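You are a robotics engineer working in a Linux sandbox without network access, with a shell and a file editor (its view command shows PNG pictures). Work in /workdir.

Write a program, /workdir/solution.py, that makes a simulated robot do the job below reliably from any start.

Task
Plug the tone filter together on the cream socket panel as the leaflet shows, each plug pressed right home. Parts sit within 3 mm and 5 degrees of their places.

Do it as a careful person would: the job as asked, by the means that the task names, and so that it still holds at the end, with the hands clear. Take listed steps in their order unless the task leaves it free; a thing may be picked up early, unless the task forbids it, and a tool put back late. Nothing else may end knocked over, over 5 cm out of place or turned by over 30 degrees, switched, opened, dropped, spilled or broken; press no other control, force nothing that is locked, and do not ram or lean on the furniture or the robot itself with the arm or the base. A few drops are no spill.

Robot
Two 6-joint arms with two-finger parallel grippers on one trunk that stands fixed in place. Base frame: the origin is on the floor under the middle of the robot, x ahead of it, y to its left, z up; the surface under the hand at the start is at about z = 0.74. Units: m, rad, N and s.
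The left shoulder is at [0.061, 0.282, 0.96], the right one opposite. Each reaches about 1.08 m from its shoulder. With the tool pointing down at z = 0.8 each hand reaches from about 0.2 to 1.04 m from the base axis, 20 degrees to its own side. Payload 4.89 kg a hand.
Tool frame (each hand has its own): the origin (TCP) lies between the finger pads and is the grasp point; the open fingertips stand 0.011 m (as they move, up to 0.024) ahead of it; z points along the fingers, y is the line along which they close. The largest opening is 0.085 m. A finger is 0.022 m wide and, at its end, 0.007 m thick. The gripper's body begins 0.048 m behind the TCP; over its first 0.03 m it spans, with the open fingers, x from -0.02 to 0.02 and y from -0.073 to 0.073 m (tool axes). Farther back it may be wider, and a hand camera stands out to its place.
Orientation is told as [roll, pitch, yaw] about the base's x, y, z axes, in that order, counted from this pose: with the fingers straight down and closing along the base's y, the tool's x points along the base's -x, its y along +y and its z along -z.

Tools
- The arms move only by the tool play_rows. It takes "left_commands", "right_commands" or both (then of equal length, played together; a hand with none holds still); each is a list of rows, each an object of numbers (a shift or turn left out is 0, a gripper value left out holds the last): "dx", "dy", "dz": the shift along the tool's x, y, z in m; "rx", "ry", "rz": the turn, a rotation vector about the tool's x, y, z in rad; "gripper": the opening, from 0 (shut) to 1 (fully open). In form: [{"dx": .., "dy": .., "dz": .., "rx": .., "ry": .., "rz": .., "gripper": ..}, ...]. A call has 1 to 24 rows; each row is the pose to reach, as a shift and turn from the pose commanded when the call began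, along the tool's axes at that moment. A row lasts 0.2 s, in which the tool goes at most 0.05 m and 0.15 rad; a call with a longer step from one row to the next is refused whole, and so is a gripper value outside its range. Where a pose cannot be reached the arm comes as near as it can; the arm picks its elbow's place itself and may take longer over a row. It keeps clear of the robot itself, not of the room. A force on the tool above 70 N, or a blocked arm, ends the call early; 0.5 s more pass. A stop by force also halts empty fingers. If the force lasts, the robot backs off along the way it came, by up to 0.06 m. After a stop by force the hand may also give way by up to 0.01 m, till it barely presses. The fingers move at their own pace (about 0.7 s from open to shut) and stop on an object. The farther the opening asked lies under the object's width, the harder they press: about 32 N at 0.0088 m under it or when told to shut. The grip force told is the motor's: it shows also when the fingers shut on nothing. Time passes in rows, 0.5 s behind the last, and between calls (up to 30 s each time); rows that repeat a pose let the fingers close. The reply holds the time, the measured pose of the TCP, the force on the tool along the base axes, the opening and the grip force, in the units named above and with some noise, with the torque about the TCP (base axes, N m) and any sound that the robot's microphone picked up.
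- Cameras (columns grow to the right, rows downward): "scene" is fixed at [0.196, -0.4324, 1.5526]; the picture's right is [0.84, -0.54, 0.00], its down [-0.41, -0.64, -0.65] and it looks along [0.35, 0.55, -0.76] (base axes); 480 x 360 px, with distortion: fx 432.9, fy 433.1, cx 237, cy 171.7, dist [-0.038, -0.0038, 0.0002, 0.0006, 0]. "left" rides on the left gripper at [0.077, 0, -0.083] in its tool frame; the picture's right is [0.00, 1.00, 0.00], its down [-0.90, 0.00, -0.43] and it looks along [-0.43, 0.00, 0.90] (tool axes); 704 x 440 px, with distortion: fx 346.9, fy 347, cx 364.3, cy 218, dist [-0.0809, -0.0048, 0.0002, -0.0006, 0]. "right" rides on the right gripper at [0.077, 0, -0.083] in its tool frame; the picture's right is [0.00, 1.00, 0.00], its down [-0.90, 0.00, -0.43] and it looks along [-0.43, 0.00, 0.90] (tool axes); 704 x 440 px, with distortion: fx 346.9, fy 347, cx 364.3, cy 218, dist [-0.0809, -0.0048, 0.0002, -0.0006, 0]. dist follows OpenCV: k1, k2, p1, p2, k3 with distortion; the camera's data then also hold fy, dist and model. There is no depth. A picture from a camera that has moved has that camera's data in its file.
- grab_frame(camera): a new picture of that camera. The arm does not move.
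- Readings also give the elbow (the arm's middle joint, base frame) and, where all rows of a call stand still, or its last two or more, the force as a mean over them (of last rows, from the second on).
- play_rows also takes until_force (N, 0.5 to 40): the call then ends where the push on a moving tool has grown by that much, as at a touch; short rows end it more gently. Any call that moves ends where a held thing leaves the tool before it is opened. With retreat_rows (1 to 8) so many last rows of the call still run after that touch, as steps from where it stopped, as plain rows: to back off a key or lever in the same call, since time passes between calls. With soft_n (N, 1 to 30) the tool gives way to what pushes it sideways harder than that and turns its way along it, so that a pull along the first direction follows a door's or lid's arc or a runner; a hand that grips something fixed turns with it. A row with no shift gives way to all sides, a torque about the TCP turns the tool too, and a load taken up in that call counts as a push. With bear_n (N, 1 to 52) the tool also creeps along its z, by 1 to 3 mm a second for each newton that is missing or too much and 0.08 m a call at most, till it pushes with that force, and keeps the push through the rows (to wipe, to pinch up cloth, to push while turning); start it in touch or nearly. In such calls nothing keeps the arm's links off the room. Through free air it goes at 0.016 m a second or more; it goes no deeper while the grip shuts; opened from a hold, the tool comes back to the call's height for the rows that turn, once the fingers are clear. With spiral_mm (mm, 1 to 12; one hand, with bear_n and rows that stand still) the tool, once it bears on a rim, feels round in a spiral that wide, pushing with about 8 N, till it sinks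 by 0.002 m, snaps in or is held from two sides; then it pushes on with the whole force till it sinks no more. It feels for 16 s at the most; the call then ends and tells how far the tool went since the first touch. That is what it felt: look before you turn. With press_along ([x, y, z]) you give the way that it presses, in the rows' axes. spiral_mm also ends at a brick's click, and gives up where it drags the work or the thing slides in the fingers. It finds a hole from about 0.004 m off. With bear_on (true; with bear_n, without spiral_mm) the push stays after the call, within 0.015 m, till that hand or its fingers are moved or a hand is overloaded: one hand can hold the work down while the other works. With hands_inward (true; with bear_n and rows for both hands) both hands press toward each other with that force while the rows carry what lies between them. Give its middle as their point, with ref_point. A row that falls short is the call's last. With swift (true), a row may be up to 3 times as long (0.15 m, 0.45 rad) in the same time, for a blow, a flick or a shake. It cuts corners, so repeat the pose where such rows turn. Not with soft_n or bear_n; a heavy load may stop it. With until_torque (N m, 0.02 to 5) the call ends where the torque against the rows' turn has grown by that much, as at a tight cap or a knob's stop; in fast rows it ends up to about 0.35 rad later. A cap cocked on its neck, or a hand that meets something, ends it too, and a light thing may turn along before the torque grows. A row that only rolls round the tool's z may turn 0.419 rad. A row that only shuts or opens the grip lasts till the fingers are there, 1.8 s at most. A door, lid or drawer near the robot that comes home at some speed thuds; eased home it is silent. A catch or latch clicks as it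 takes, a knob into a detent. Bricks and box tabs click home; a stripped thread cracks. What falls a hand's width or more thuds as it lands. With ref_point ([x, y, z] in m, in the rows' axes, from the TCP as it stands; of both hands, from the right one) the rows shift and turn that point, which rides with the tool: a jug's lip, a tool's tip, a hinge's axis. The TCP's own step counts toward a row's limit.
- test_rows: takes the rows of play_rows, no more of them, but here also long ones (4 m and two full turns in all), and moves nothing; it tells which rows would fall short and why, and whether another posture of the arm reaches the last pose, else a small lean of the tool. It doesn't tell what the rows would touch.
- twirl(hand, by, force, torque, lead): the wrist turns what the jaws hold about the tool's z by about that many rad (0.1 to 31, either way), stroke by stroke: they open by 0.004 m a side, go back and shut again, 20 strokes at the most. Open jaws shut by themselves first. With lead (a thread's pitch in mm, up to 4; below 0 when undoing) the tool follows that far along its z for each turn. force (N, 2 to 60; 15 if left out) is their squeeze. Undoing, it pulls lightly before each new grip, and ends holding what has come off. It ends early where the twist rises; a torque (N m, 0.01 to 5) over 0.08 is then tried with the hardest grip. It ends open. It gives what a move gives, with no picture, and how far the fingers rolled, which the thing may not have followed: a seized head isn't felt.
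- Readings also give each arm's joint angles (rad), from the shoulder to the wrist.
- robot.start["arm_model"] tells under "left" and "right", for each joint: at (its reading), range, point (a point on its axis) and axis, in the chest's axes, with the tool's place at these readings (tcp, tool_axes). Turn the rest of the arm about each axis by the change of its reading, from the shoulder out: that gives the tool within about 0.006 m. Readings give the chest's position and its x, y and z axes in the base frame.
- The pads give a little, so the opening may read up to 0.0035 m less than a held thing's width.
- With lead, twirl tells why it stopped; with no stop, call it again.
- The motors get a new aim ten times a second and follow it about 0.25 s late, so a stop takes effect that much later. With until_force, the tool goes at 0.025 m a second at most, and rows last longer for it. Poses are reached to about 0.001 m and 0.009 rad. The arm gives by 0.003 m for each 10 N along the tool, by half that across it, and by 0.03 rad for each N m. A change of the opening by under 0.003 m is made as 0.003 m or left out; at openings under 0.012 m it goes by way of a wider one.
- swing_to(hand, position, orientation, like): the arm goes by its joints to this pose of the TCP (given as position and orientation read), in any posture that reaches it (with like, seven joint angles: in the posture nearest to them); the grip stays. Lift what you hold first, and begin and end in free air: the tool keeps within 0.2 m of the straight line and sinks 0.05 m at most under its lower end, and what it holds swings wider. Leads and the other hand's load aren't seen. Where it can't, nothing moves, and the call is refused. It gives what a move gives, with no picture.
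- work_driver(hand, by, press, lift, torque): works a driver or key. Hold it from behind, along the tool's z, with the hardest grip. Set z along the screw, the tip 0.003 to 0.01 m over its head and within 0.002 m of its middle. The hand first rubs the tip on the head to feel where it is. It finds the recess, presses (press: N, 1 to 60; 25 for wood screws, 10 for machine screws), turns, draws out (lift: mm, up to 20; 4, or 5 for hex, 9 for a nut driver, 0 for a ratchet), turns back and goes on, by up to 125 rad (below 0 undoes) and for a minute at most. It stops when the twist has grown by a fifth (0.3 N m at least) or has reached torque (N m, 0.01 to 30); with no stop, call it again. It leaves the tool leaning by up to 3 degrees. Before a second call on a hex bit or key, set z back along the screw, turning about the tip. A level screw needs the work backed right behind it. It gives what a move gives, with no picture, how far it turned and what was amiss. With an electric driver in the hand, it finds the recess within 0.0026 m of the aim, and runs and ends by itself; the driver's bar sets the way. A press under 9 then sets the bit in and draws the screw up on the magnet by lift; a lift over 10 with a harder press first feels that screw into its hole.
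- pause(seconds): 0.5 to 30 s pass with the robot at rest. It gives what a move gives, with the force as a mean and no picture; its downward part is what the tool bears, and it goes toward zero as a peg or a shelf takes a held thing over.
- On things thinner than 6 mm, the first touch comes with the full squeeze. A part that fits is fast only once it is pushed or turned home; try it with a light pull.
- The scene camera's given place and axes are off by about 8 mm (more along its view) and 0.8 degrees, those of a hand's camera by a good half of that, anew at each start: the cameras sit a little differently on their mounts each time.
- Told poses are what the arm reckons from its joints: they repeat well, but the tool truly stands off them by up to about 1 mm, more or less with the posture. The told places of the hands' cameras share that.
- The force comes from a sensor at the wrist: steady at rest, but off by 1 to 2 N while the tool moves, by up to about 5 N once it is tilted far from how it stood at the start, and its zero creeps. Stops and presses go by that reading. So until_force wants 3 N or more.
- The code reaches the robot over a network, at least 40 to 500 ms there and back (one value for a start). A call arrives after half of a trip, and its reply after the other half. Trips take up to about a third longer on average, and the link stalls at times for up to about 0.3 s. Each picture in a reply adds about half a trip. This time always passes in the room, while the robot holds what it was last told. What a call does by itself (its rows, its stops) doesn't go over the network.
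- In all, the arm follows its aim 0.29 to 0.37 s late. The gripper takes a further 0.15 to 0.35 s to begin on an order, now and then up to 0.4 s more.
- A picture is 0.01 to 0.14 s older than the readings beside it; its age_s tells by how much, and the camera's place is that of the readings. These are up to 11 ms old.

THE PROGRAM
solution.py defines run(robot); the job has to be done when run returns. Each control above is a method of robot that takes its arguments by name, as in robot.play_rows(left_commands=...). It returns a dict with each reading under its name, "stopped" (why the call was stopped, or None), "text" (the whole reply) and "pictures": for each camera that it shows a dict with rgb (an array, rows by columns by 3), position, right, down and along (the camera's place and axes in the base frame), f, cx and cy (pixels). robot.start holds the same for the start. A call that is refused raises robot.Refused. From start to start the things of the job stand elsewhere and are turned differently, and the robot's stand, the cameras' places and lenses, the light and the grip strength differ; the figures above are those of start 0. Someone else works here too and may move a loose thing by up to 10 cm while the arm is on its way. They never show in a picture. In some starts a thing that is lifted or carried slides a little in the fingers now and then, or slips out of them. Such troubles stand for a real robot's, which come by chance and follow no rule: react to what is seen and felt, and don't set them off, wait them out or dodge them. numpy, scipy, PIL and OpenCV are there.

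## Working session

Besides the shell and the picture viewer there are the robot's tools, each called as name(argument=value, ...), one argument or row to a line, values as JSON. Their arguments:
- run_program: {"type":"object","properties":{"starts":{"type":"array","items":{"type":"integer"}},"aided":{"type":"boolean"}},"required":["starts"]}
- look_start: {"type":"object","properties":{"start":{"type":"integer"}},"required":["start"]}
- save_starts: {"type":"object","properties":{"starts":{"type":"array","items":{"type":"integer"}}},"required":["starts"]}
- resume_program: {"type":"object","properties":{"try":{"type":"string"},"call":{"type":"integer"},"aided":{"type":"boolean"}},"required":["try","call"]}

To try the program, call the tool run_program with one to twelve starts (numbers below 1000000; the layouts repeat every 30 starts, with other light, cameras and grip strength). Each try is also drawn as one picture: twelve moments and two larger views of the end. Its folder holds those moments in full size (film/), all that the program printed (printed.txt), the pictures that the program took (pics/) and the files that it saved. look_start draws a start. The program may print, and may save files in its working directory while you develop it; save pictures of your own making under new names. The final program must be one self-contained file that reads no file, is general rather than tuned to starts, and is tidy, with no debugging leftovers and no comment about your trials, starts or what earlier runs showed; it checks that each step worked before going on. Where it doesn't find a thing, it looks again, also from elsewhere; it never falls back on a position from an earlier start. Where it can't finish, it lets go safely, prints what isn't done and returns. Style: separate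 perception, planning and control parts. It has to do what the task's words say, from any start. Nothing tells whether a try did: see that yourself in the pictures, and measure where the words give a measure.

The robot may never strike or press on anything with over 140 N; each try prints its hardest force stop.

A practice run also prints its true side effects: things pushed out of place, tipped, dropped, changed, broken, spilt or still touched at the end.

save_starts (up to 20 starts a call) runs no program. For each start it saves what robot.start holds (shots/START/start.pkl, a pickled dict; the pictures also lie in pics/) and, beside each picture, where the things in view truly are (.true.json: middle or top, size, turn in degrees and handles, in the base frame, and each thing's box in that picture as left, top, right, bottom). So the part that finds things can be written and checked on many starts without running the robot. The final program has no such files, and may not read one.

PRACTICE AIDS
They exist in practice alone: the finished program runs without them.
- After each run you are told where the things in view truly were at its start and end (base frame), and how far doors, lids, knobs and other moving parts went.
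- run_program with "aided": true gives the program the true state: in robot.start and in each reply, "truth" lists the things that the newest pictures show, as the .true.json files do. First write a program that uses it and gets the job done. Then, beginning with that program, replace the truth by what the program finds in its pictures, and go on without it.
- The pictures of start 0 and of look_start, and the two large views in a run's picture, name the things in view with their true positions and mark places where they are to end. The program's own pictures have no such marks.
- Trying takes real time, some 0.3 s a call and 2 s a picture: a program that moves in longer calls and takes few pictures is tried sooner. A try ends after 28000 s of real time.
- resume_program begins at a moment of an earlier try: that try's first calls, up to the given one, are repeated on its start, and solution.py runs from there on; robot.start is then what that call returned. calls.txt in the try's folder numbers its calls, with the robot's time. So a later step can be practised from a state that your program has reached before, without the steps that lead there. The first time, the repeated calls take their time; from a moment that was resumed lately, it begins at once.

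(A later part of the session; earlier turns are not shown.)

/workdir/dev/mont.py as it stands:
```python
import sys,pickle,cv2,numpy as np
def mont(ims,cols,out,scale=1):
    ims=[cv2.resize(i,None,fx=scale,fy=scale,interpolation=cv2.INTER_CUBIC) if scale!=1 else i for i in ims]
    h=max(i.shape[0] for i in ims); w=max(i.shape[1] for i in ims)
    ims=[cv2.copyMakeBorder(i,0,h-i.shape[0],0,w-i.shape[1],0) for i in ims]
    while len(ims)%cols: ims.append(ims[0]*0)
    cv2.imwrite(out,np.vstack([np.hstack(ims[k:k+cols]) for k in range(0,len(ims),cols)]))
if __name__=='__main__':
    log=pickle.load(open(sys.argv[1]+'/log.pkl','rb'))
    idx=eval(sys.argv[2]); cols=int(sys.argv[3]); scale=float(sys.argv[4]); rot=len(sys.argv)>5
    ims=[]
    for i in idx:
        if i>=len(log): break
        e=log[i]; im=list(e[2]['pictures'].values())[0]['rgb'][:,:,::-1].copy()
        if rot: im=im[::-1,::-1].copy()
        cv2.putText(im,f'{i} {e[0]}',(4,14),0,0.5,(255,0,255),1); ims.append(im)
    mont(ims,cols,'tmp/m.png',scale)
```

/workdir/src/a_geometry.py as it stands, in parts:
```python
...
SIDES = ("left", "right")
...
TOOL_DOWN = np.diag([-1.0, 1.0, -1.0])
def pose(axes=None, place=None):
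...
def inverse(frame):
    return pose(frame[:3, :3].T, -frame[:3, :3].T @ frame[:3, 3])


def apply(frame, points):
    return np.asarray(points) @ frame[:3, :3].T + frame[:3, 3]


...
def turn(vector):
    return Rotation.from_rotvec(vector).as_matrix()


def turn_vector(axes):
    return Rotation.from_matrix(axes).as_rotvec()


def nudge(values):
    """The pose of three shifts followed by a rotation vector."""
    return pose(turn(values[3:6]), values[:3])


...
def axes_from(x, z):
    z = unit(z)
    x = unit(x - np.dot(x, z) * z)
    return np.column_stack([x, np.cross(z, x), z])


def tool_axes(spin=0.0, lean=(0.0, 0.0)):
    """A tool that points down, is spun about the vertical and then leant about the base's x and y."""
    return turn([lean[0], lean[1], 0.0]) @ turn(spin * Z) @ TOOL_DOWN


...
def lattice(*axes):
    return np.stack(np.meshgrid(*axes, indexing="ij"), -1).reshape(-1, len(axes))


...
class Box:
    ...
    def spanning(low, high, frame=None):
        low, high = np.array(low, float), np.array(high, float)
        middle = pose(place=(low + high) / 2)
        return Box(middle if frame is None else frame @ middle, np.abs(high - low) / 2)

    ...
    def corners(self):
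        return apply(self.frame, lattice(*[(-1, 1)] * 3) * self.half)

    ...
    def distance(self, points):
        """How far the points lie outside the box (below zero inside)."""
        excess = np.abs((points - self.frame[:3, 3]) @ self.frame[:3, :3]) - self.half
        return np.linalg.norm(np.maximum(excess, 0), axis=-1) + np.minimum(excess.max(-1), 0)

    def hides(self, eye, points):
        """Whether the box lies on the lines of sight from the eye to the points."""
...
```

```bash
cd /workdir; cat > tmp/l.py <<'E'
import pickle,sys,numpy as np
log=pickle.load(open(sys.argv[1]+'/log.pkl','rb'))
for i,(tag,side,r,rep) in enumerate(log):
    print(i,tag,side,rep[side+'_position'],rep[side+'_orientation'],rep[side+'_gripper_width'], rep['text'].split('\n')[0][:200] if 'time' not in rep['text'].split('\n')[0] else '')
E
python3 tmp/l.py runs/008_start22; grep -n -i "short\|reach" runs/008_start22/calls.txt | head
```

```text
0 lookout left [0.5996, -0.0001, 1.0299] [0.002, 0.152, 0.002] 0.0851 
1 foot left [0.7146, -0.1054, 1.0002] [0.0, -0.298, 0.002] 0.0851 
2 cal left [0.7391, -0.1051, 0.957] [0.0, 0.148, 0.0] 0.0851 
3 cal left [0.651, -0.1051, 0.9001] [-0.005, -0.627, -0.002] 0.0851 
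4 cal left [0.7042, -0.1058, 0.8943] [0.0, -0.271, 0.0] 0.0851 
5 cal left [0.6854, -0.1253, 0.8885] [0.274, -0.004, -1.572] 0.0851 
6 cal left [0.6796, -0.076, 0.9088] [0.293, -0.339, -1.667] 0.0851 
7 survey left [0.7201, 0.0851, 1.0233] [-0.005, -0.122, 0.0] 0.0851 
8 survey left [0.7202, 0.2062, 1.0227] [-0.007, -0.124, -0.002] 0.0851 
9 survey left [0.5565, 0.1851, 0.9758] [-0.003, -0.126, -0.002] 0.0851 
10 survey left [0.5569, 0.0261, 0.9767] [-0.004, -0.124, -0.002] 0.0851 
11 close red 0.593 0.183 left [0.626, 0.2542, 0.8713] [-0.005, -0.272, 0.0] 0.0851 
12 close red 0.593 0.183 left [0.6255, 0.1133, 0.8715] [0.002, -0.274, 0.0] 0.0851 
13 close red 0.593 0.183 left [0.5725, 0.1831, 0.8404] [-0.004, -0.276, 0.0] 0.0851 
14 close blue 0.659 0.196 left [0.6899, 0.2664, 0.8869] [-0.004, -0.274, 0.0] 0.0851 
15 close blue 0.659 0.196 left [0.6896, 0.1253, 0.8878] [-0.002, -0.274, 0.0] 0.0851 
16 close blue 0.659 0.196 left [0.636, 0.1959, 0.8568] [-0.005, -0.279, 0.0] 0.0851 
17 close green 0.808 0.101 left [0.8315, 0.1706, 0.9325] [-0.002, -0.274, -0.002] 0.0851 
18 close green 0.808 0.101 left [0.8315, 0.0317, 0.9337] [-0.003, -0.276, 0.0] 0.0851 
19 close green 0.808 0.101 left [0.7784, 0.1008, 0.9025] [-0.003, -0.276, 0.0] 0.0851 
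20 pre black left [0.6856, 0.0669, 0.8887] [0.277, -0.005, -1.575] 0.0304 
21 held black left [0.6855, 0.0669, 0.8877] [0.277, -0.002, -1.571] 0.0 
22 over black left [0.7503, -0.0767, 0.8686] [0.277, -0.002, -1.571] 0.0 
23 in black left [0.766, -0.0773, 0.8126] [0.277, 0.0, -1.571] 0.0 
24 done black left [0.7396, -0.0767, 0.9045] [0.277, 0.0, -1.572] 0.0308 
25 pre yellow left [0.6254, 0.0672, 0.8714] [0.279, -0.004, -1.572] 0.0308 
26 held yellow left [0.6261, 0.0668, 0.8715] [0.274, -0.002, -1.572] 0.0331 
27 over yellow left [0.7044, -0.029, 0.8552] [-0.005, -0.277, -0.002] 0.0331 
28 in yellow left [0.719, -0.0295, 0.8089] [0.003, -0.274, -0.004] 0.0331 
29 done yellow left [0.6941, -0.0289, 0.8915] [-0.004, -0.276, 0.0] 0.0308 
30 plan right [0.7944, -0.2349, 0.9295] [0.004, -0.546, -0.005] 0.0851 
31 cal right [0.7543, -0.1056, 0.9298] [0.0, 0.429, 0.0] 0.0851 
32 cal right [0.6548, -0.1053, 0.9006] [0.002, -0.349, -0.002] 0.0851 
33 cal right [0.7044, -0.1054, 0.8802] [0.002, 0.002, 0.0] 0.0851 
34 cal right [0.6844, -0.0853, 0.8793] [0.002, 0.0, 1.571] 0.0851 
35 cal right [0.6845, -0.1352, 0.9006] [0.0, -0.351, 1.572] 0.0851 
36 survey right [0.7549, -0.2958, 0.9998] [0.002, 0.15, 0.0] 0.0851 
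37 survey right [0.754, -0.4154, 1.0006] [0.0, 0.147, 0.0] 0.0851 
38 survey right [0.5846, -0.3951, 0.9999] [-0.003, 0.147, 0.0] 0.0851 
39 survey right [0.5849, -0.2353, 0.9999] [0.0, 0.15, 0.0] 0.0851 
40 close yellow 0.725 -0.393 right [0.7536, -0.3227, 0.8827] [0.003, 0.002, 0.0] 0.0851 
41 close yellow 0.725 -0.393 right [0.7545, -0.4619, 0.8824] [0.003, 0.002, 0.0] 0.0851 
42 close yellow 0.725 -0.393 right [0.6951, -0.3934, 0.8665] [0.003, 0.002, 0.0] 0.0851 
43 close red 0.550 -0.246 right [0.5796, -0.1762, 0.8774] [-0.002, -0.002, -0.002] 0.0851 
44 close red 0.550 -0.246 right [0.5799, -0.3163, 0.8777] [0.0, 0.0, 0.0] 0.0851 
45 close red 0.550 -0.246 right [0.5192, -0.2457, 0.8624] [-0.002, -0.003, 0.0] 0.0851 
46 close green 0.588 -0.392 right [0.6183, -0.3222, 0.8823] [0.004, 0.002, 0.0] 0.0851 
47 close green 0.588 -0.392 right [0.6171, -0.4621, 0.8819] [0.005, 0.0, 0.0] 0.0851 
48 close green 0.588 -0.392 right [0.5576, -0.3919, 0.8663] [-0.002, -0.002, -0.002] 0.0851 
49 pre blue right [0.6845, -0.3396, 0.8802] [0.002, 0.0, 1.572] 0.0308 
50 held blue right [0.6844, -0.3395, 0.8803] [0.002, 0.002, 1.572] 0.016 
51 over blue right [0.7416, -0.1339, 0.8422] [0.0, 0.0, 1.572] 0.016 
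52 in blue right [0.7428, -0.1339, 0.8285] [-0.004, 0.0, 1.571] 0.016 
53 done blue right [0.7407, -0.1332, 0.8803] [0.002, 0.004, 1.571] 0.0308 
54 pre black right [0.6842, -0.276, 0.8806] [0.002, 0.004, 1.571] 0.0308 
55 held black right [0.6838, -0.2771, 0.8802] [0.003, 0.004, 1.57] 0.016 
56 over black right [0.6932, -0.1427, 0.8429] [0.0, 0.005, -0.004] 0.016 
57 in black right [0.6941, -0.1427, 0.8267] [0.0, 0.004, -0.004] 0.016 
58 done black right [0.6932, -0.1439, 0.8792] [0.0, 0.004, 0.005] 0.0308 
```

```bash
cd /workdir; python3 tmp/l.py runs/008_start2 | cut -c1-40 | tr '\n' ';' ; python3 dev/mont.py runs/008_start2 "[0,1,2,3,4,5]" 2 1 r
```

```text
0 lookout left [0.5995, -0.0004, 1.0296];1 foot left [0.6643, -0.005, 0.9998] [0.;2 cal left [0.705, -0.0051, 0.9295] [0.0;3 cal left [0.605, -0.0048, 0.9003] [0.0;4 cal left [0.6544, -0.0053, 0.8796] [0.;5 cal left [0.6344, -0.0248, 0.88] [0.00;6 cal left [0.6347, 0.0247, 0.9004] [0.0;7 survey left [0.7052, 0.1846, 1.0004] [;8 survey left [0.7047, 0.3054, 1.0002] [;9 survey left [0.5348, 0.2846, 1.0] [-0.;10 survey left [0.5342, 0.1248, 1.0001] ;11 close red 0.520 0.298 left [0.5495, 0;12 close red 0.520 0.298 left [0.5494, 0;13 close red 0.520 0.298 left [0.4898, 0;14 close blue 0.642 0.281 left [0.6722, ;15 close blue 0.642 0.281 left [0.6712, ;16 close blue 0.642 0.281 left [0.612, 0;17 close green 0.761 0.213 left [0.791, ;18 close green 0.761 0.213 left [0.791, ;19 close green 0.761 0.213 left [0.7319,;20 close yellow 0.700 0.281 left [0.7306;21 close yellow 0.700 0.281 left [0.7298;22 close yellow 0.700 0.281 left [0.6699;23 pre black left [0.6351, 0.1666, 0.879;24 held black left [0.6349, 0.1671, 0.88;25 over black left [0.6921, 0.0233, 0.84;26 in black left [0.6927, 0.0231, 0.8077;27 done black left [0.6913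, 0.0237, 0.88;28 pre yellow left [0.5724, 0.1665, 0.88;29 held yellow left [0.572, 0.1677, 0.88;30 over yellow left [0.6433, 0.0713, 0.8;31 in yellow left [0.6445, 0.0714, 0.815;32 done yellow left [0.6434, 0.0715, 0.8;33 plan right [0.7448, -0.1354, 0.9306] ;34 cal right [0.7049, -0.0052, 0.93] [-0;35 cal right [0.605, -0.0054, 0.9002] [0;36 cal right [0.6547, -0.0047, 0.8797] [;37 cal right [0.6345, 0.0154, 0.8801] [0;38 cal right [0.6346, -0.0342, 0.8993] [;39 survey right [0.7043, -0.1943, 0.9995;40 survey right [0.7044, -0.3147, 0.9993;41 survey right [0.5356, -0.2948, 0.9999;42 survey right [0.5351, -0.135, 0.9998];43 close yellow 0.659 -0.306 right [0.68;44 close yellow 0.659 -0.306 right [0.68;45 close yellow 0.659 -0.306 right [0.62;46 close green 0.483 -0.249 right [0.512;47 close green 0.483 -0.249 right [0.512;48 close green 0.483 -0.249 right [0.452;49 pre blue right [0.6347, -0.2385, 0.87;50 held blue right [0.6346, -0.2387, 0.8;51 over blue right [0.6915, -0.0326, 0.8;52 in blue right [0.6915, -0.0332, 0.809;53 done blue right [0.6917, -0.033, 0.87;54 pre black right [0.6348, -0.1769, 0.8;55 held black right [0.6351, -0.1765, 0.;56 over black right [0.6445, -0.0423, 0.;57 in black right [0.6447, -0.0427, 0.80;58 done black right [0.6444, -0.0428, 0.;
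```

View /workdir/tmp/m.png

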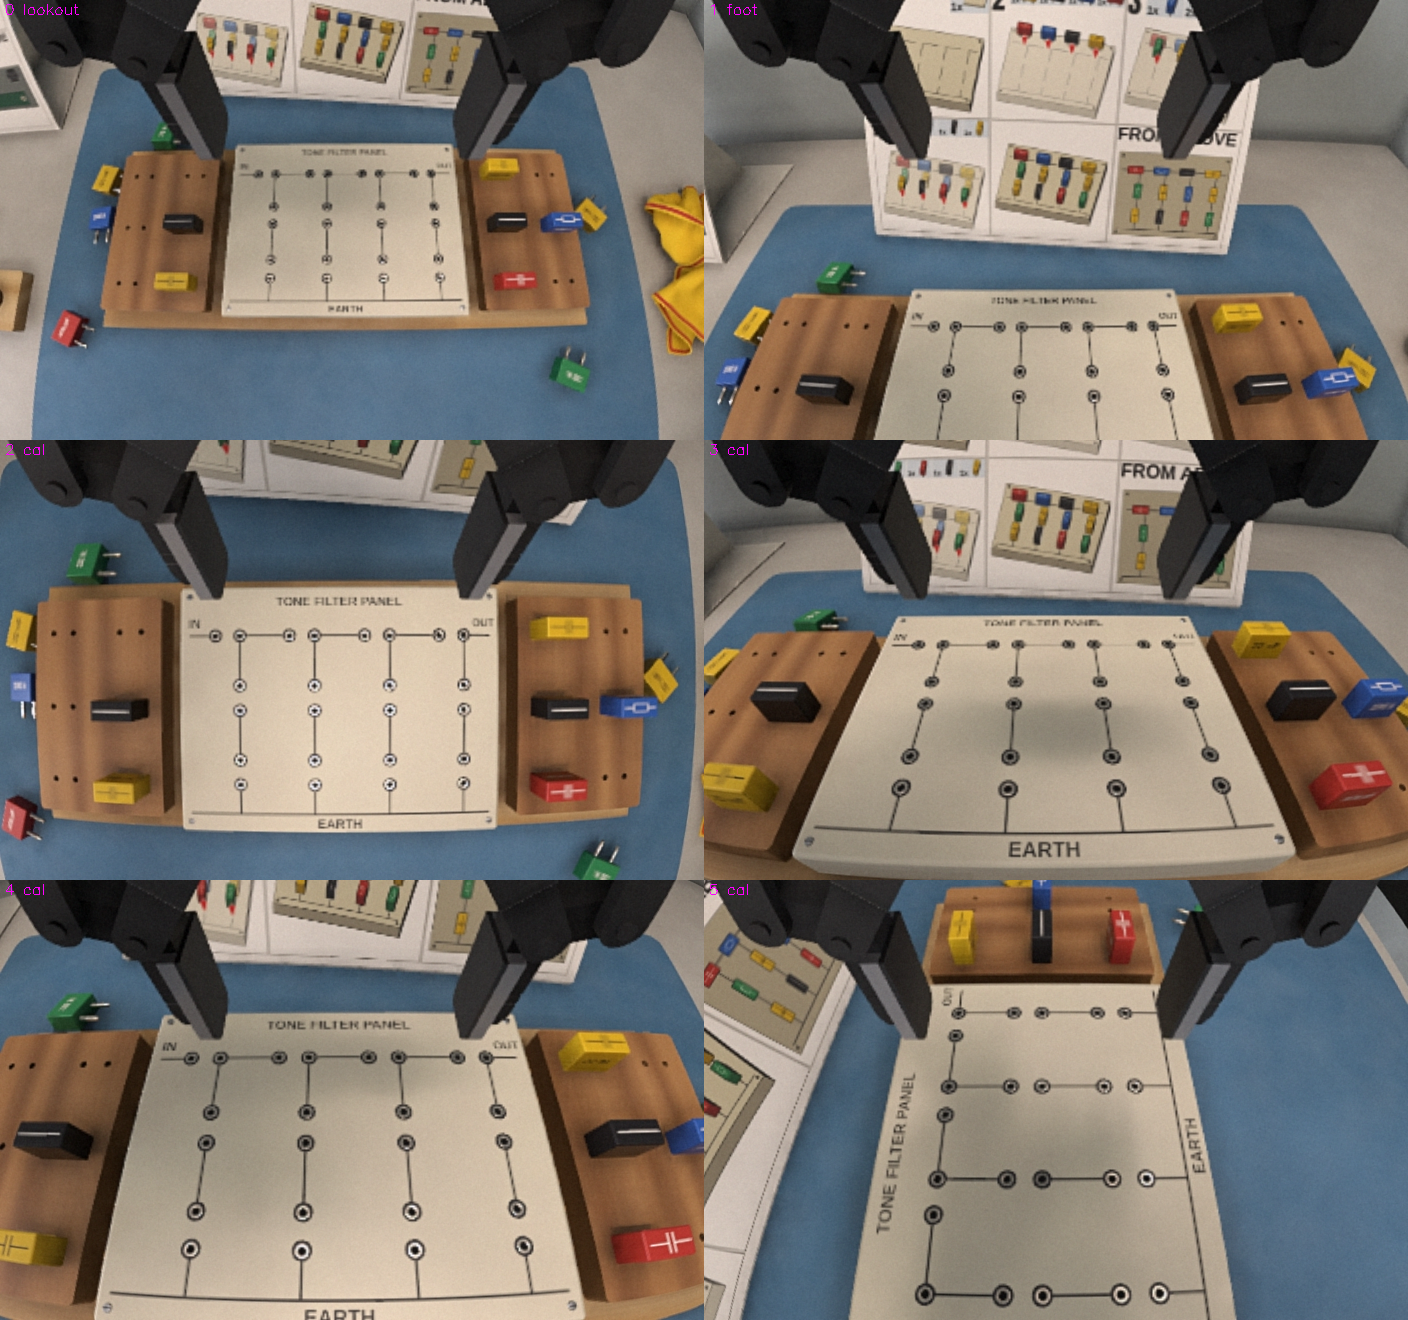

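```bash
cd /workdir; python3 dev/mont.py runs/008_start2 "[7,33,14,22,24,25,30,51]" 2 1 r
```

```text
(no output)
```

View /workdir/tmp/m.png

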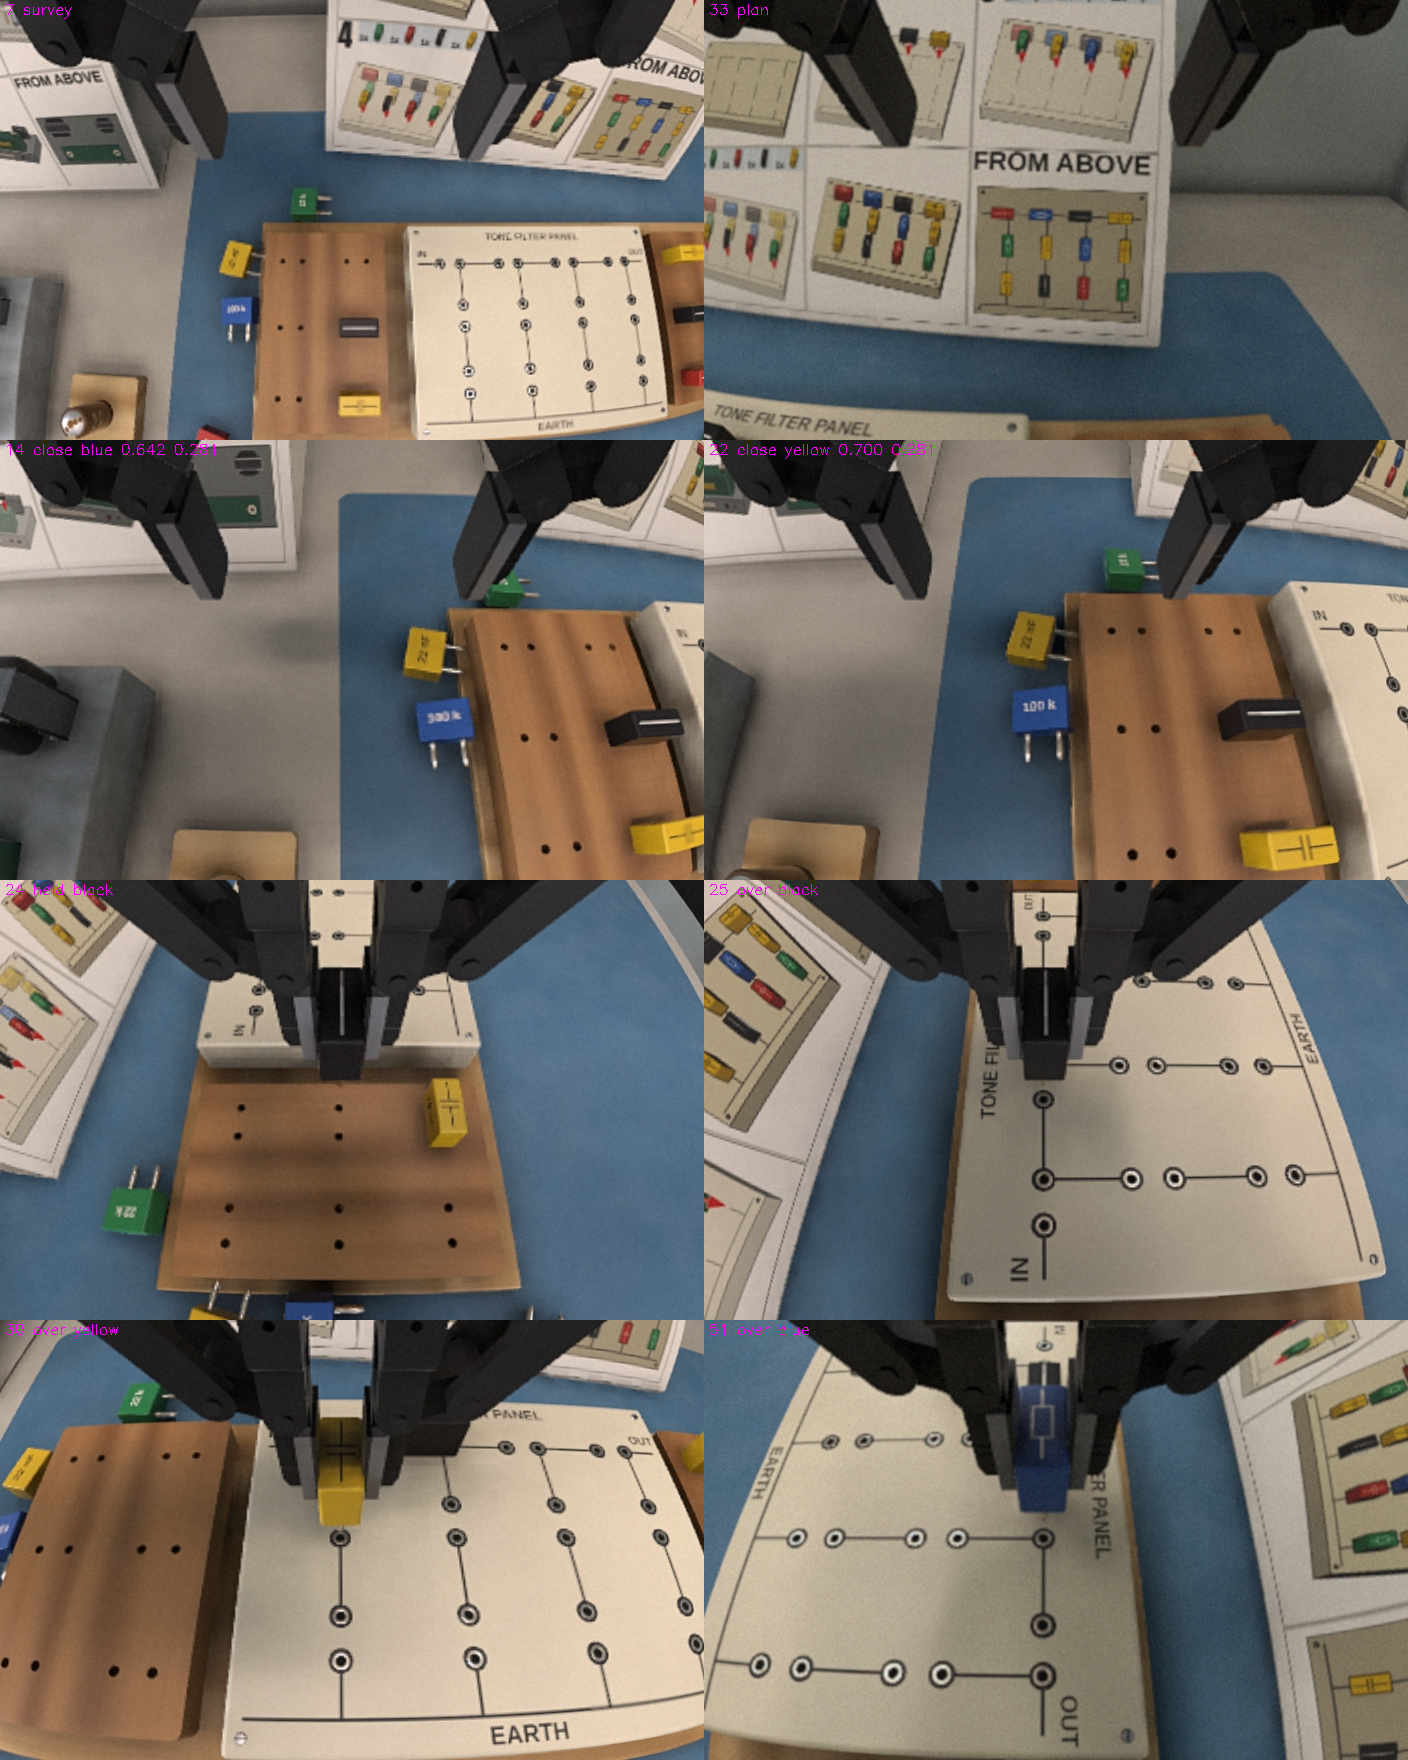

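```bash
cd /workdir; cat > tmp/a.py <<'E'
import pickle,numpy as np,pprint
exec(open('src/a_geometry.py').read())
np.set_printoptions(precision=5,suppress=True,linewidth=150)
s=pickle.load(open('shots/0/start.pkl','rb'))
print([k for k in s]); print(s['arm_model'])
print({k:v for k,v in s['pictures']['left'].items() if k!='rgb'})
for run in ['2','14']:
  log=pickle.load(open('runs/008_start%s/log.pkl'%run,'rb'))
  for sd in SIDES:
    M=[]
    for tag,side,r,rep in log:
        if side!=sd or tag.startswith('in'): continue
        p=r['pictures'][side]; C=pose(np.column_stack([p['right'],p['down'],p['along']]),p['position'])
        T=pose(Rotation.from_euler('xyz',rep[side+'_orientation']).as_matrix()@TOOL_DOWN,rep[side+'_position'])
        m=inverse(T)@C; M.append([*m[:3,3],*m[:3,2]])
    M=np.array(M); print(M.mean(0),M.std(0))
print({k:v for k,v in p.items() if k!='rgb'})
print(rep['text'])
print([ (t['name'],t['centre'],t['size']) for t in s.get('truth',[])][:3])
E
python3 tmp/a.py; python3 - <<'E'
import json
for t in json.load(open('/workdir/shots/0/pics/000_scene.true.json'))['things'] if isinstance(json.load(open('/workdir/shots/0/pics/000_scene.true.json')),dict) else json.load(open('/workdir/shots/0/pics/000_scene.true.json')):
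    if 'plug' not in t['name'] or 'board' in t['name']: print(t)
E
```

```text
['stopped', 'text', 'time', 'left_position', 'left_orientation', 'left_ft_force', 'left_ft_torque', 'left_gripper_width', 'left_gripper_force', 'left_joint angles', 'left_elbow', 'right_position', 'right_orientation', 'right_ft_force', 'right_ft_torque', 'right_gripper_width', 'right_gripper_force', 'right_joint angles', 'right_elbow', 'chest position', 'chest axes', 'pictures', 'arm_model']
{'left': {'at': [-0.0089, 0.24504, 0.0, 1.62193, 1.86698, 1.57062, -0.00855], 'range': [[-2.96706, 2.96706], [-1.65806, 1.95477], [0.0, 0.0], [0.03491, 2.86234], [-1.15192, 4.76475], [-2.96706, 2.96706], [-3.05433, 3.05433]], 'point': [[0.06, 0.42, 0.0], [0.0612, 0.282, 0.0], [0.0612, 0.282, 0.0], [0.1632, 0.4139, 0.4123], [0.5381, 0.4172, 0.2979], [0.5392, 0.2902, 0.2979], [0.6392, 0.2911, 0.1979]], 'axis': [[0.0, 0.0, -1.0], [-0.0089, 1.0, 0.0], [0.0, 0.0, 0.0], [-0.0089, 1.0, 0.0], [0.0089, -1.0, 0.0], [1.0, 0.0089, -0.0001], [0.0001, 0.0002, 1.0]], 'slides': [False, False, False, False, False, False, False], 'tcp': [0.6392, 0.2911, 0.0558], 'tool_axes': [[-1.0, -0.0003, 0.0001], [-0.0003, 1.0, -0.0002], [-0.0001, -0.0002, -1.0]]}, 'right': {'at': [0.01588, 0.13107, 0.0, 1.58022, 1.7113, 1.5708, 0.01571], 'range': [[-2.96706, 2.96706], [-1.65806, 1.95477], [0.0, 0.0], [0.03491, 2.86234], [-1.15192, 4.76475], [-2.96706, 2.96706], [-3.05433, 3.05433]], 'point': [[0.06, -0.42, 0.0], [0.0578, -0.282, 0.0], [0.0578, -0.282, 0.0], [0.1155, -0.4121, 0.4214], [0.5035, -0.4059, 0.3665], [0.5015, -0.279, 0.3665], [0.6015, -0.2774, 0.2665]], 'axis': [[0.0, 0.0, 1.0], [-0.0159, 0.9999, 0.0], [0.0, 0.0, 0.0], [-0.0159, 0.9999, 0.0], [0.0159, -0.9999, 0.0], [-0.9999, -0.0159, -0.0001], [0.0001, 0.0, -1.0]], 'slides':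 [False, False, False, False, False, False, False], 'tcp': [0.6015, -0.2774, 0.1244], 'tool_axes': [[-1.0, -0.0003, -0.0001], [-0.0003, 1.0, 0.0], [0.0001, 0.0, -1.0]]}}
{'position': array([0.5617, 0.2909, 1.0995]), 'right': array([-0.0005,  1.    ,  0.0006]), 'down': array([0.9019, 0.0003, 0.4319]), 'along': array([ 0.4319,  0.0007, -0.9019]), 'f': 346.9, 'cx': 364.3, 'cy': 218.0, 'fy': 347.0, 'dist': array([-0.0809, -0.0048,  0.0002, -0.0006,  0.    ]), 'model': 'radial', 'age_s': 0.036}
[ 0.07688  0.00037 -0.08338 -0.43082  0.00056  0.90245] [0.00035 0.00026 0.00024 0.00098 0.001   0.00046]
[ 0.07687 -0.00025 -0.08249 -0.43064  0.0005   0.90253] [0.00028 0.00021 0.00022 0.00067 0.00092 0.00032]
[ 0.0766  -0.00023 -0.08349 -0.42959 -0.00042  0.90302] [0.00033 0.00029 0.00024 0.00132 0.00086 0.00063]
[ 0.077    0.00023 -0.08246 -0.42925  0.00026  0.90319] [0.0003  0.00023 0.00021 0.00097 0.00104 0.00045]
{'position': array([ 0.5671, -0.0933,  0.9619]), 'right': array([0.0013, 1.    , 0.0011]), 'down': array([ 0.9036, -0.0016,  0.4283]), 'along': array([ 0.4283,  0.0005, -0.9036]), 'f': 346.9, 'cx': 364.3, 'cy': 218.0, 'fy': 347.0, 'dist': array([-0.0809, -0.0048,  0.0002, -0.0006,  0.    ]), 'model': 'radial', 'age_s': 0.046}
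time: 146.1
left_position: [0.4185, 0.4792, 1.0004]
left_orientation: [-0.002, -0.002, 0.003]
left_ft_force: [-1.2, 0.1, 1.0]
left_ft_torque: [-0.01, -0.12, -0.04]
left_gripper_width: 0.0851
left_gripper_force: 0.0
left_joint angles: [-0.543, -0.325, 0.0, 2.208, 1.883, 1.569, -0.541]
left_elbow: [-0.053, 0.344, 1.363]
right_position: [0.6444, -0.0939, 0.8791]
right_orientation: [0.002, 0.0, -0.002]
right_ft_force: [0.2, 0.0, -0.7]
right_ft_torque: [-0.01, 0.03, -0.01]
right_gripper_width: 0.0308
right_gripper_force: 0.1
right_joint angles: [0.307, 0.545, 0.0, 1.569, 2.112, 1.569, 0.309]
right_elbow: [0.2679, -0.3469, 1.324]
right joints allow a turn about the tool's z of: [2.618, -3.316]
chest position: [0.0, -0.0002, 0.9601]
chest axes: [[1.0, 0.0, 0.0], [0.0, 1.0, 0.0], [0.0, 0.0, 1.0]]
[]
{'name': 'bulged capacitor', 'centre': [0.5, 0.41, 0.775], 'size': [0.027, 0.027, 0.054], 'yaw': -90.0, 'tilt': 0, 'foot_top_z': [0.748, 0.802], 'box': [163, 100, 175, 117]}
{'name': 'steel thumb nut', 'centre': [0.495, 0.533, 0.858], 'size': [0.024, 0.024, 0.014], 'yaw': -90.0, 'tilt': 0, 'foot_top_z': [0.851, 0.865], 'box': [139, 56, 148, 65]}
{'name': 'small plywood block', 'centre': [0.5, 0.41, 0.749], 'size': [0.07, 0.07, 0.018], 'yaw': -90.0, 'tilt': 0, 'foot_top_z': [0.74, 0.758], 'box': [153, 102, 188, 131]}
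{'name': 'yellow duster', 'centre': [0.545, -0.456, 0.758], 'corners': [[0.432, -0.469, 0.752], [0.633, -0.507, 0.752], [0.624, -0.389, 0.755], [0.438, -0.383, 0.742]], 'top_z': 0.805, 'own_corners': [[0.592, -0.43, 0.741], [0.633, -0.507, 0.752], [0.457, -0.463, 0.741], [0.438, -0.383, 0.742]], 'lies_open': 0.24}
```

```bash
cd /workdir; cat > src/b_shapes.py <<'E'

# ======================================================================================================
# Shapes of the kit and of the hands
# ======================================================================================================

# A plug's frame: the origin is the middle of its body, x its width, y its thickness, z along its pins.
BODY = np.array([0.017, 0.008, 0.013])
PIN_OFFSET, PIN_RADIUS, PIN_TIP = 0.0095, 0.002, 0.029
PLUG_BOXES = [Box(pose(), BODY)] + [
    Box.spanning([x - PIN_RADIUS, -PIN_RADIUS, BODY[2]], [x + PIN_RADIUS, PIN_RADIUS, PIN_TIP])
    for x in (-PIN_OFFSET, PIN_OFFSET)]
PLUG_CORNERS = np.vstack([box.corners() for box in PLUG_BOXES])
COLOURS = ("red", "yellow", "green", "blue", "black")

# The panel's frame: the origin is the middle of its face, x points away from the robot, y to the left.
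PANEL_HALF = np.array([0.095, 0.1235])
TABLE_TOP, BOARD_TOP, RACK_TOP = -0.043, -0.034, -0.013
KIT_BOXES = [
    Box.spanning([-1.0, -1.2, TABLE_TOP - 0.1], [1.0, 1.2, TABLE_TOP]),
    Box.spanning([-0.108, -0.27, TABLE_TOP - 0.1], [0.108, 0.27, BOARD_TOP]),
    Box.spanning([-0.093, 0.141, TABLE_TOP - 0.1], [0.093, 0.263, RACK_TOP]),
    Box.spanning([-0.093, -0.263, TABLE_TOP - 0.1], [0.093, -0.141, RACK_TOP]),
    Box.spanning([*-PANEL_HALF, TABLE_TOP - 0.1], [*PANEL_HALF, 0.0])]

# Where a plug sits once it is home, row by row in the leaflet's order, and where plugs stand in the racks.
ROW_NAMES = ("back", "middle", "front")
ROW_LENGTH = 4
SEATS = [pose(tool_axes(np.pi / 2), [0.057, 0.0855 - 0.057 * k, BODY[2]]) for k in range(ROW_LENGTH)] + [
    pose(tool_axes(), [x, 0.076 - 0.057 * k, BODY[2]]) for x in (0.0095, -0.0475) for k in range(ROW_LENGTH)]
SOCKETS = np.vstack([apply(seat, [[x, 0, BODY[2]] for x in (-PIN_OFFSET, PIN_OFFSET)]) for seat in SEATS])
SLOTS = [pose(tool_axes(np.pi / 2), [x, y, RACK_TOP + BODY[2]])
         for x in (-0.062, 0.0, 0.062) for y in (0.234, 0.172, -0.172, -0.234)]

FULL_OPENING = 0.085
PAD_HALF_WIDTH, PAD_LENGTH = 0.011, 0.0375
CAMERA_MOUNT = pose(axes_from(Y, [-0.43, 0.0, 0.903]), [0.077, 0.0, -0.083])
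HAND_BOXES = [
    Box.spanning([-0.02, -0.073, -0.10], [0.02, 0.073, -0.048]),
    Box.spanning([-0.056, -0.04, -0.17], [0.04, 0.04, -0.082]),
    Box.spanning([0.04, -0.018, -0.125], [0.102, 0.018, -0.083]),
    Box.spanning([-0.06, -0.06, -0.30], [0.06, 0.06, -0.17])]


def fingertip(opening):
    """How far ahead of the TCP the fingers end."""
    return -0.033 + np.sqrt(0.057 ** 2 - (opening / 2 - 0.0063) ** 2)


def finger_boxes(opening):
    tip, inner = fingertip(opening), opening / 2
    parts = ((PAD_HALF_WIDTH, 0.0075, 0.0, PAD_LENGTH), (0.0075, 0.0145, 0.006, 0.045), (0.019, 0.032, 0.041, 0.075))
    return [Box.spanning([-half, sign * inner, tip - end], [half, sign * (inner + thick), tip - begin])
            for half, thick, begin, end in parts for sign in (-1, 1)]


def moved(boxes, frame):
    return [box.moved(frame) for box in boxes]


def clearance(boxes, points):
    return np.min([box.distance(points) for box in boxes], axis=0)

E
cat > src/c_panel.py <<'E'

# ======================================================================================================
# Perception: pictures and the panel
# ======================================================================================================


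def bilinear(image, pixels):
    """The image's values at the pixels (given as ..., 2)."""
    flat = np.nan_to_num(pixels, nan=-1.0).reshape(-1, 2).astype(np.float32)
    padded = np.vstack([flat, np.zeros((-len(flat) % 256, 2), np.float32)]).reshape(-1, 256, 2)
    values = cv2.remap(image, padded, None, cv2.INTER_LINEAR, borderMode=cv2.BORDER_REPLICATE)
    return values.reshape(-1, *image.shape[2:])[:len(flat)].reshape(pixels.shape[:-1] + image.shape[2:])


def sheet(frame, half, pitch):
    """A grid of points on the frame's x-y plane, as rows (x) by columns (y) by 3."""
    x, y = (np.arange(-round(h / pitch), round(h / pitch) + 1) * pitch for h in half)
    return apply(frame, lattice(x, y, [0.0])).reshape(len(x), len(y), 3)


def summit(scores):
    """The place of the largest score, counted from the array's middle, finer than its cells."""
    best = np.array(np.unravel_index(np.argmax(scores), scores.shape))
    place = best - (np.array(scores.shape) - 1) / 2
    for axis, step in enumerate(np.eye(2, dtype=int)):
        if 0 < best[axis] < scores.shape[axis] - 1:
            before, peak, after = (scores[tuple(best + k * step)] for k in (-1, 0, 1))
            place[axis] += (after - before) / max(2 * (2 * peak - before - after), 1e-9)
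    return place


@dataclass
class Lens:
    """What calibration adds to a hand camera's data: its true place on the mount and its colour balance."""
    offset: np.ndarray = field(default_factory=pose)
    balance: np.ndarray = field(default_factory=lambda: np.ones(3))


class View:
    """One picture of a hand camera, with all that is needed to measure in it."""

    def __init__(self, picture, opening, lens):
        self.raw = np.asarray(picture["rgb"], np.float32)
        self.grey = self.raw.mean(2)
        self.lens = lens
        self.told = pose(axes_from(picture["right"], picture["along"]), picture["position"])
        self.tool = self.told @ inverse(CAMERA_MOUNT)
        self.fingers = moved(finger_boxes(opening) + HAND_BOXES[:1], self.tool)
        self.focus = np.array([picture["f"], picture.get("fy", picture["f"])])
        self.middle = np.array([picture["cx"], picture["cy"]])
        self.bend = np.array(picture.get("dist", np.zeros(5)), float)

    @property
    def frame(self):
        return self.told @ self.lens.offset

    @property
    def eye(self):
        return self.frame[:3, 3]

    def project(self, points, frame=None):
        """The pixels of the points; NaN for those far outside the field of view."""
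        local = apply(inverse(self.frame if frame is None else frame), points)
        depth = np.where(local[..., 2] > 1e-3, local[..., 2], np.nan)
        x, y = local[..., 0] / depth, local[..., 1] / depth
        square = x * x + y * y
        square = np.where(square < 2.6, square, np.nan)
        k1, k2, p1, p2, k3 = self.bend
        radial = 1 + square * (k1 + square * (k2 + square * k3))
        bent = np.stack([x * radial + 2 * p1 * x * y + p2 * (square + 2 * x * x),
                         y * radial + 2 * p2 * x * y + p1 * (square + 2 * y * y)], -1)
        return bent * self.focus + self.middle

    def on_level(self, pixel, height):
        """Where the pixel's line of sight meets a level plane."""
        flat = cv2.undistortPoints(((np.array(pixel, float) - self.middle) / self.focus).reshape(1, 1, 2),
                                   np.eye(3), self.bend).ravel()
        way = self.frame[:3, :3] @ [*flat, 1.0]
        return self.eye + way * (height - self.eye[2]) / min(way[2], -1e-3)

    def sample(self, image, points):
        return bilinear(image, self.project(points))

    def covers(self, points, margin=3):
        pixels = np.nan_to_num(self.project(points), nan=-1.0)
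        return ((pixels > margin) & (pixels < np.array(self.grey.shape[::-1]) - 1 - margin)).all(-1)

    def sees(self, points, boxes=()):
        """Which of the points are in the picture, hidden neither by the fingers nor by the boxes."""
        seen = self.covers(points)
        for box in [*self.fingers, *boxes]:
            seen &= ~box.hides(self.eye, points)
        return seen


def find_panel_outline(view, height, filled=()):
    """The panel's rough pose: where a bright plate of its size with its dark sockets fits the picture best."""
    pitch = 0.002
    centre = view.on_level(view.middle, height)
    model = sheet(pose(), PANEL_HALF + 0.014, pitch)
    template = np.where((np.abs(model[..., :2]) < PANEL_HALF).all(-1), 1.0, 0.45)
    template[np.linalg.norm(model[:, :, None] - SOCKETS, axis=-1).min(-1) < 0.005] = 0.4
    for seat in filled:
        template[Box(SEATS[seat], BODY).distance(model) < 0.002] = 0.4
    best = (-1.0, None)
    for yaw in np.radians(np.arange(-30, 30.1, 1.5)):
        frame = pose(turn(yaw * Z), centre)
        points = sheet(frame, (0.36, 0.42), pitch)
        pixels = view.project(points)
        flat = np.where(np.isnan(pixels[..., 0]), view.grey.mean(), bilinear(view.grey, pixels))
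        scores = cv2.matchTemplate(flat.astype(np.float32), template.astype(np.float32), cv2.TM_CCOEFF_NORMED)
        if scores.max() > best[0]:
            best = (scores.max(), frame @ pose(place=[*summit(scores) * pitch, 0.0]))
    return best[1]


def find_sockets(view, panel, wanted=range(len(SOCKETS)), boxes=(), reach=0.012):
    """The pixels of those wanted sockets that show as dark rings, up to `reach` from where they are expected."""
    pitch, radius, slack = 0.0004, 0.0072, 6
    spread = np.linalg.norm(sheet(pose(), (radius, radius), pitch), axis=-1)
    ring = np.clip((spread - 0.0050) / 0.0010 + 0.5, 0, 1).astype(np.float32)
    band = ((spread > 0.0039) & (spread < radius) | (spread < 0.0014)).astype(np.float32)
    maps = {}
    for index in wanted:
        frame = panel @ pose(place=SOCKETS[index])
        if view.sees(sheet(frame, (radius, radius), radius), boxes).all():
            patch = view.sample(view.grey, sheet(frame, [radius + reach + slack * pitch] * 2, pitch))
            scores = cv2.matchTemplate(patch, ring, cv2.TM_CCOEFF_NORMED, mask=band)
            maps[index] = np.clip(np.nan_to_num(scores), -1, 1)
    if not maps:
        return {}
    votes = sum(ndimage.maximum_filter(scores, 3) for scores in maps.values())[slack:-slack, slack:-slack]
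    row, column = np.unravel_index(np.argmax(votes), votes.shape)
    common = np.array([row, column]) - (len(votes) - 1) / 2
    found = {}
    for index, scores in maps.items():
        near = scores[row:row + 2 * slack + 1, column:column + 2 * slack + 1]
        if near.max() > 0.7:
            found[index] = view.project(apply(panel, SOCKETS[index] + [*(common + summit(near)) * pitch, 0.0]))
    return found


def socket_errors(view, frame, panel, found):
    return np.nan_to_num(view.project(apply(panel, SOCKETS[list(found)]), frame) - list(found.values()), nan=50).ravel()


def slid(panel, values):
    """The panel after a shift along its own axes and a turn about the vertical."""
    return panel @ pose(turn(values[3] * Z), values[:3])


def fit_panel(view, panel, found):
    """The panel's pose on its level that explains the sockets found in one picture."""
    def errors(values):
        trial = slid(panel, [values[0], values[1], 0.0, values[2]])
        return np.append(socket_errors(view, view.frame, trial, found), values[2] / 0.01)

    values = least_squares(errors, np.zeros(3), loss="soft_l1", x_scale=[0.001, 0.001, 0.01]).x
    return slid(panel, [values[0], values[1], 0.0, values[2]])


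def calibrate(panel, sightings):
    """Solve for a camera's place on its mount and the panel's pose from (view, sockets found) pairs."""
    scales = np.array([0.005] * 3 + [0.01] * 3)

    def errors(values):
        trial, offset = slid(panel, values[6:]), nudge(values[:6])
        return np.concatenate([socket_errors(view, view.told @ offset, trial, found) for view, found in sightings]
                              + [values[:6] / scales])

    fit = least_squares(errors, np.zeros(10), loss="soft_l1", x_scale=[*scales, 0.005, 0.005, 0.005, 0.01])
    return nudge(fit.x[:6]), slid(panel, fit.x[6:]), np.median(np.abs(fit.fun))


def panel_colour(view, panel):
    points = sheet(panel, PANEL_HALF - 0.01, 0.005)
    return np.median(view.sample(view.raw, points[view.sees(points)]), axis=0)

E
cat > dev/lib.py <<'E'
import glob,pickle,time,sys,os
for f in sorted(glob.glob('/workdir/src/[a-z]_*.py')): exec(compile(open(f).read(),f,'exec'))
np.set_printoptions(precision=4,suppress=True,linewidth=170)
sys.path.insert(0,'/workdir/dev')
from mont import mont
RUNS=[2,12,14,15,22,24]
def load(k): return pickle.load(open('/workdir/runs/008_start%d/log.pkl'%k,'rb'))
def true_panel(k):
    import json
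    return PAN[k%30]
def true_plug(t):
    """plug frame from a truth record (yaw/tilt only approximately for leaning plugs)"""
    return np.array(t['centre'])
def bgr(view,rot=False):
    im=np.clip(view.raw[:,:,::-1],0,255).astype(np.uint8).copy(); return im
E
cat > tmp/t1.py <<'E'
exec(open('dev/lib.py').read())
for k in RUNS:
    log=load(k); lens={s:Lens() for s in SIDES}
    V=[(tag,side,View(r['pictures'][side],rep[side+'_gripper_width'],lens[side]),r) for tag,side,r,rep in log]
    t=time.time(); P=find_panel_outline(V[0][2],0.783); t1=time.time()-t
    f=find_sockets(V[0][2],P); P1=fit_panel(V[0][2],P,f)
    print(k,'outline',P[:3,3],round(np.degrees(np.arctan2(P[1,0],P[0,0])),2),len(f),P1[:3,3],round(t1,2))
    for s in SIDES:
        S=[(v,find_sockets(v,P1)) for tag,sd,v,r in V if tag=='cal' and sd==s]
        off,P2,e=calibrate(P1,S); lens[s].offset=off
        print('  ',s,[len(x[1]) for x in S],'off',off[:3,3]*1000,np.degrees(turn_vector(off[:3,:3])).round(2),'panel',P2[:3,3],round(np.degrees(np.arctan2(P2[1,0],P2[0,0])),2),round(e,2),np.median([panel_colour(v,P2) for v,_ in S],0))
        print('     local',[ (len(f),((fit_panel(v,P2,f)[:2,3]-P2[:2,3])*1000).round(1).tolist()) for tag,sd,v,r in V if sd==s and tag.split()[0] in('over','cal') for f in [find_sockets(v,P2)] if f])
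E
python3 tmp/t1.py
```

```text
2 outline [ 0.6367 -0.0047  0.783 ] 0.0 24 [ 0.6382 -0.0044  0.783 ] 0.78
   left [20, 24, 20, 15, 23] off [ 1.9905 -1.4393 -8.2606] [-0.12 -0.39  0.29] panel [ 0.6363 -0.0042  0.7841] -0.32 0.2 [188.5938 172.4844 151.7344]
     local [(19, [-0.1, 0.1]), (24, [0.1, -0.0]), (24, [0.2, -0.1]), (23, [0.1, -0.3]), (23, [0.0, 0.1]), (14, [-0.2, 0.2]), (17, [-1.0, 0.2])]
   right [16, 18, 19, 13, 14] off [-1.005  -3.2416  5.3803] [-0.16  0.43 -0.06] panel [ 0.6347 -0.0051  0.7821] 0.16 0.19 [183.1377 170.2812 146.0723]
     local [(19, [-0.1, -0.1]), (20, [-0.0, -0.1]), (20, [0.1, -0.0]), (14, [0.1, 0.2]), (14, [-0.1, -0.1]), (15, [-0.1, -0.3]), (16, [-0.4, 0.3])]
12 outline [ 0.5822 -0.0529  0.783 ] 0.0 21 [ 0.5831 -0.0535  0.783 ] 1.2
   left [24, 24, 21, 18, 23] off [-1.0221 -0.3663  4.8672] [-0.23  0.04 -0.22] panel [ 0.5851 -0.0536  0.7837] -0.12 0.12 [221.1875 196.832  163.6948]
     local [(24, [-0.0, -0.0]), (24, [-0.0, 0.0]), (24, [-0.0, 0.2]), (18, [-0.1, -0.1]), (23, [0.1, 0.0]), (14, [-0.2, 0.1]), (16, [-0.0, -0.1])]
   right [20, 19, 20, 14, 14] off [-5.4408  2.6157 -1.1654] [ 0.03  0.59 -0.01] panel [ 0.5851 -0.0543  0.7827] 0.22 0.14 [211.311  198.2734 170.5439]
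     local [(20, [0.0, -0.1]), (19, [0.1, 0.1]), (20, [-0.1, -0.0]), (14, [-0.1, 0.0]), (14, [0.1, -0.1]), (13, [-0.2, -0.0]), (15, [-0.1, 0.2])]
14 outline [ 0.63   -0.0545  0.783 ] 0.0 23 [ 0.6313 -0.0545  0.783 ] 0.64
   left [23, 24, 24, 18, 23] off [-2.9493  0.213  -3.1011] [-0.33  0.29 -0.24] panel [ 0.6344 -0.0561  0.7828] 0.07 0.14 [211.     185.5312 144.7812]
     local [(23, [0.0, -0.1]), (24, [-0.1, -0.0]), (24, [0.0, 0.1]), (18, [-0.0, 0.1]), (23, [0.0, -0.1]), (14, [0.0, 0.1]), (17, [0.4, 0.0])]
   right [9, 19, 9, 7, 14] off [1.4611 0.7136 8.616 ] [-0.29  0.17  0.02] panel [ 0.6338 -0.0549  0.783 ] 0.05 0.14 [231.5938 204.125  160.1094]
     local [(18, [-0.1, 0.2]), (20, [-0.0, -0.1]), (20, [-0.1, 0.2]), (14, [-0.0, 0.0]), (15, [-0.1, 0.0]), (13, [-0.4, 0.3]), (15, [-0.1, 0.6])]
15 outline [0.5864 0.0478 0.783 ] 0.0 17 [0.5877 0.0477 0.783 ] 1.48
   left [23, 24, 23, 18, 23] off [-2.8531 -2.0103  4.2659] [ 0.16  0.23 -0.13] panel [0.5843 0.0455 0.783 ] 0.16 0.2 [233.     210.2188 180.9727]
     local [(24, [0.0, -0.1]), (24, [-0.1, -0.0]), (24, [0.1, 0.2]), (18, [-0.2, -0.0]), (23, [0.2, -0.0]), (14, [-0.0, -0.0]), (17, [0.3, -0.3])]
   right [20, 18, 20, 14, 14] off [ 0.0446 -0.8262  5.462 ] [-0.09  0.11  0.2 ] panel [0.5857 0.0444 0.7819] -0.31 0.15 [224.8564 201.6064 169.5   ]
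     local [(20, [-0.0, 0.1]), (18, [-0.1, -0.0]), (20, [0.1, 0.1]), (14, [-0.1, -0.1]), (14, [0.1, 0.1]), (13, [0.1, 0.4]), (14, [0.4, 0.2])]
22 outline [ 0.6783 -0.1074  0.783 ] -1.5 19 [ 0.6803 -0.1084  0.783 ] 0.66
   left [24, 18, 18, 12, 12] off [ 4.3269  3.0967 -5.376 ] [-0.06  0.06  0.04] panel [ 0.6848 -0.1045  0.7832] -0.14 0.26 [174.084  158.0215 129.1836]
     local [(24, [0.0, 0.1]), (24, [0.3, -0.4]), (20, [-0.0, 0.1]), (17, [0.3, -0.0]), (23, [0.2, -0.0]), (14, [1.2, -0.0]), (19, [2.8, -0.6])]
   right [24, 24, 24, 18, 16] off [-3.7199  0.1424  0.571 ] [-0.01  0.08  0.29] panel [ 0.6886 -0.1052  0.7831] -0.78 0.15 [170.2529 166.3076 144.3213]
     local [(24, [-0.0, 0.1]), (24, [0.1, 0.2]), (24, [-0.0, -0.1]), (18, [-0.1, 0.1]), (16, [0.1, -0.1]), (12, [-0.6, 0.3]), (17, [-1.2, 0.1])]
24 outline [ 0.6356 -0.016   0.783 ] 0.0 10 [ 0.6368 -0.0134  0.783 ] 0.89
   left [1, 2, 3, 2, 1] off [ 1.4874 -1.7577 17.2084] [0.14 1.41 0.37] panel [ 0.6336 -0.0043  0.783 ] -0.25 0.54 [211.6621 202.7305 178.0254]
     local [(24, [-0.3, 0.3]), (24, [-0.1, -0.1]), (24, [-0.0, -0.6]), (18, [0.6, -0.0]), (23, [1.1, -0.1]), (13, [0.6, -0.2]), (15, [0.5, -1.1])]
   right [19, 20, 20, 14, 14] off [-3.131  -0.9816 -0.1953] [-0.08  0.13 -0.78] panel [ 0.6355 -0.005   0.7832] 0.23 0.12 [221.0625 210.3481 184.3057]
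     local [(19, [0.0, -0.2]), (20, [0.0, 0.1]), (20, [-0.0, -0.0]), (14, [-0.0, 0.0]), (14, [0.0, -0.1]), (13, [-0.2, 0.0]), (15, [-0.0, -0.0])]
```

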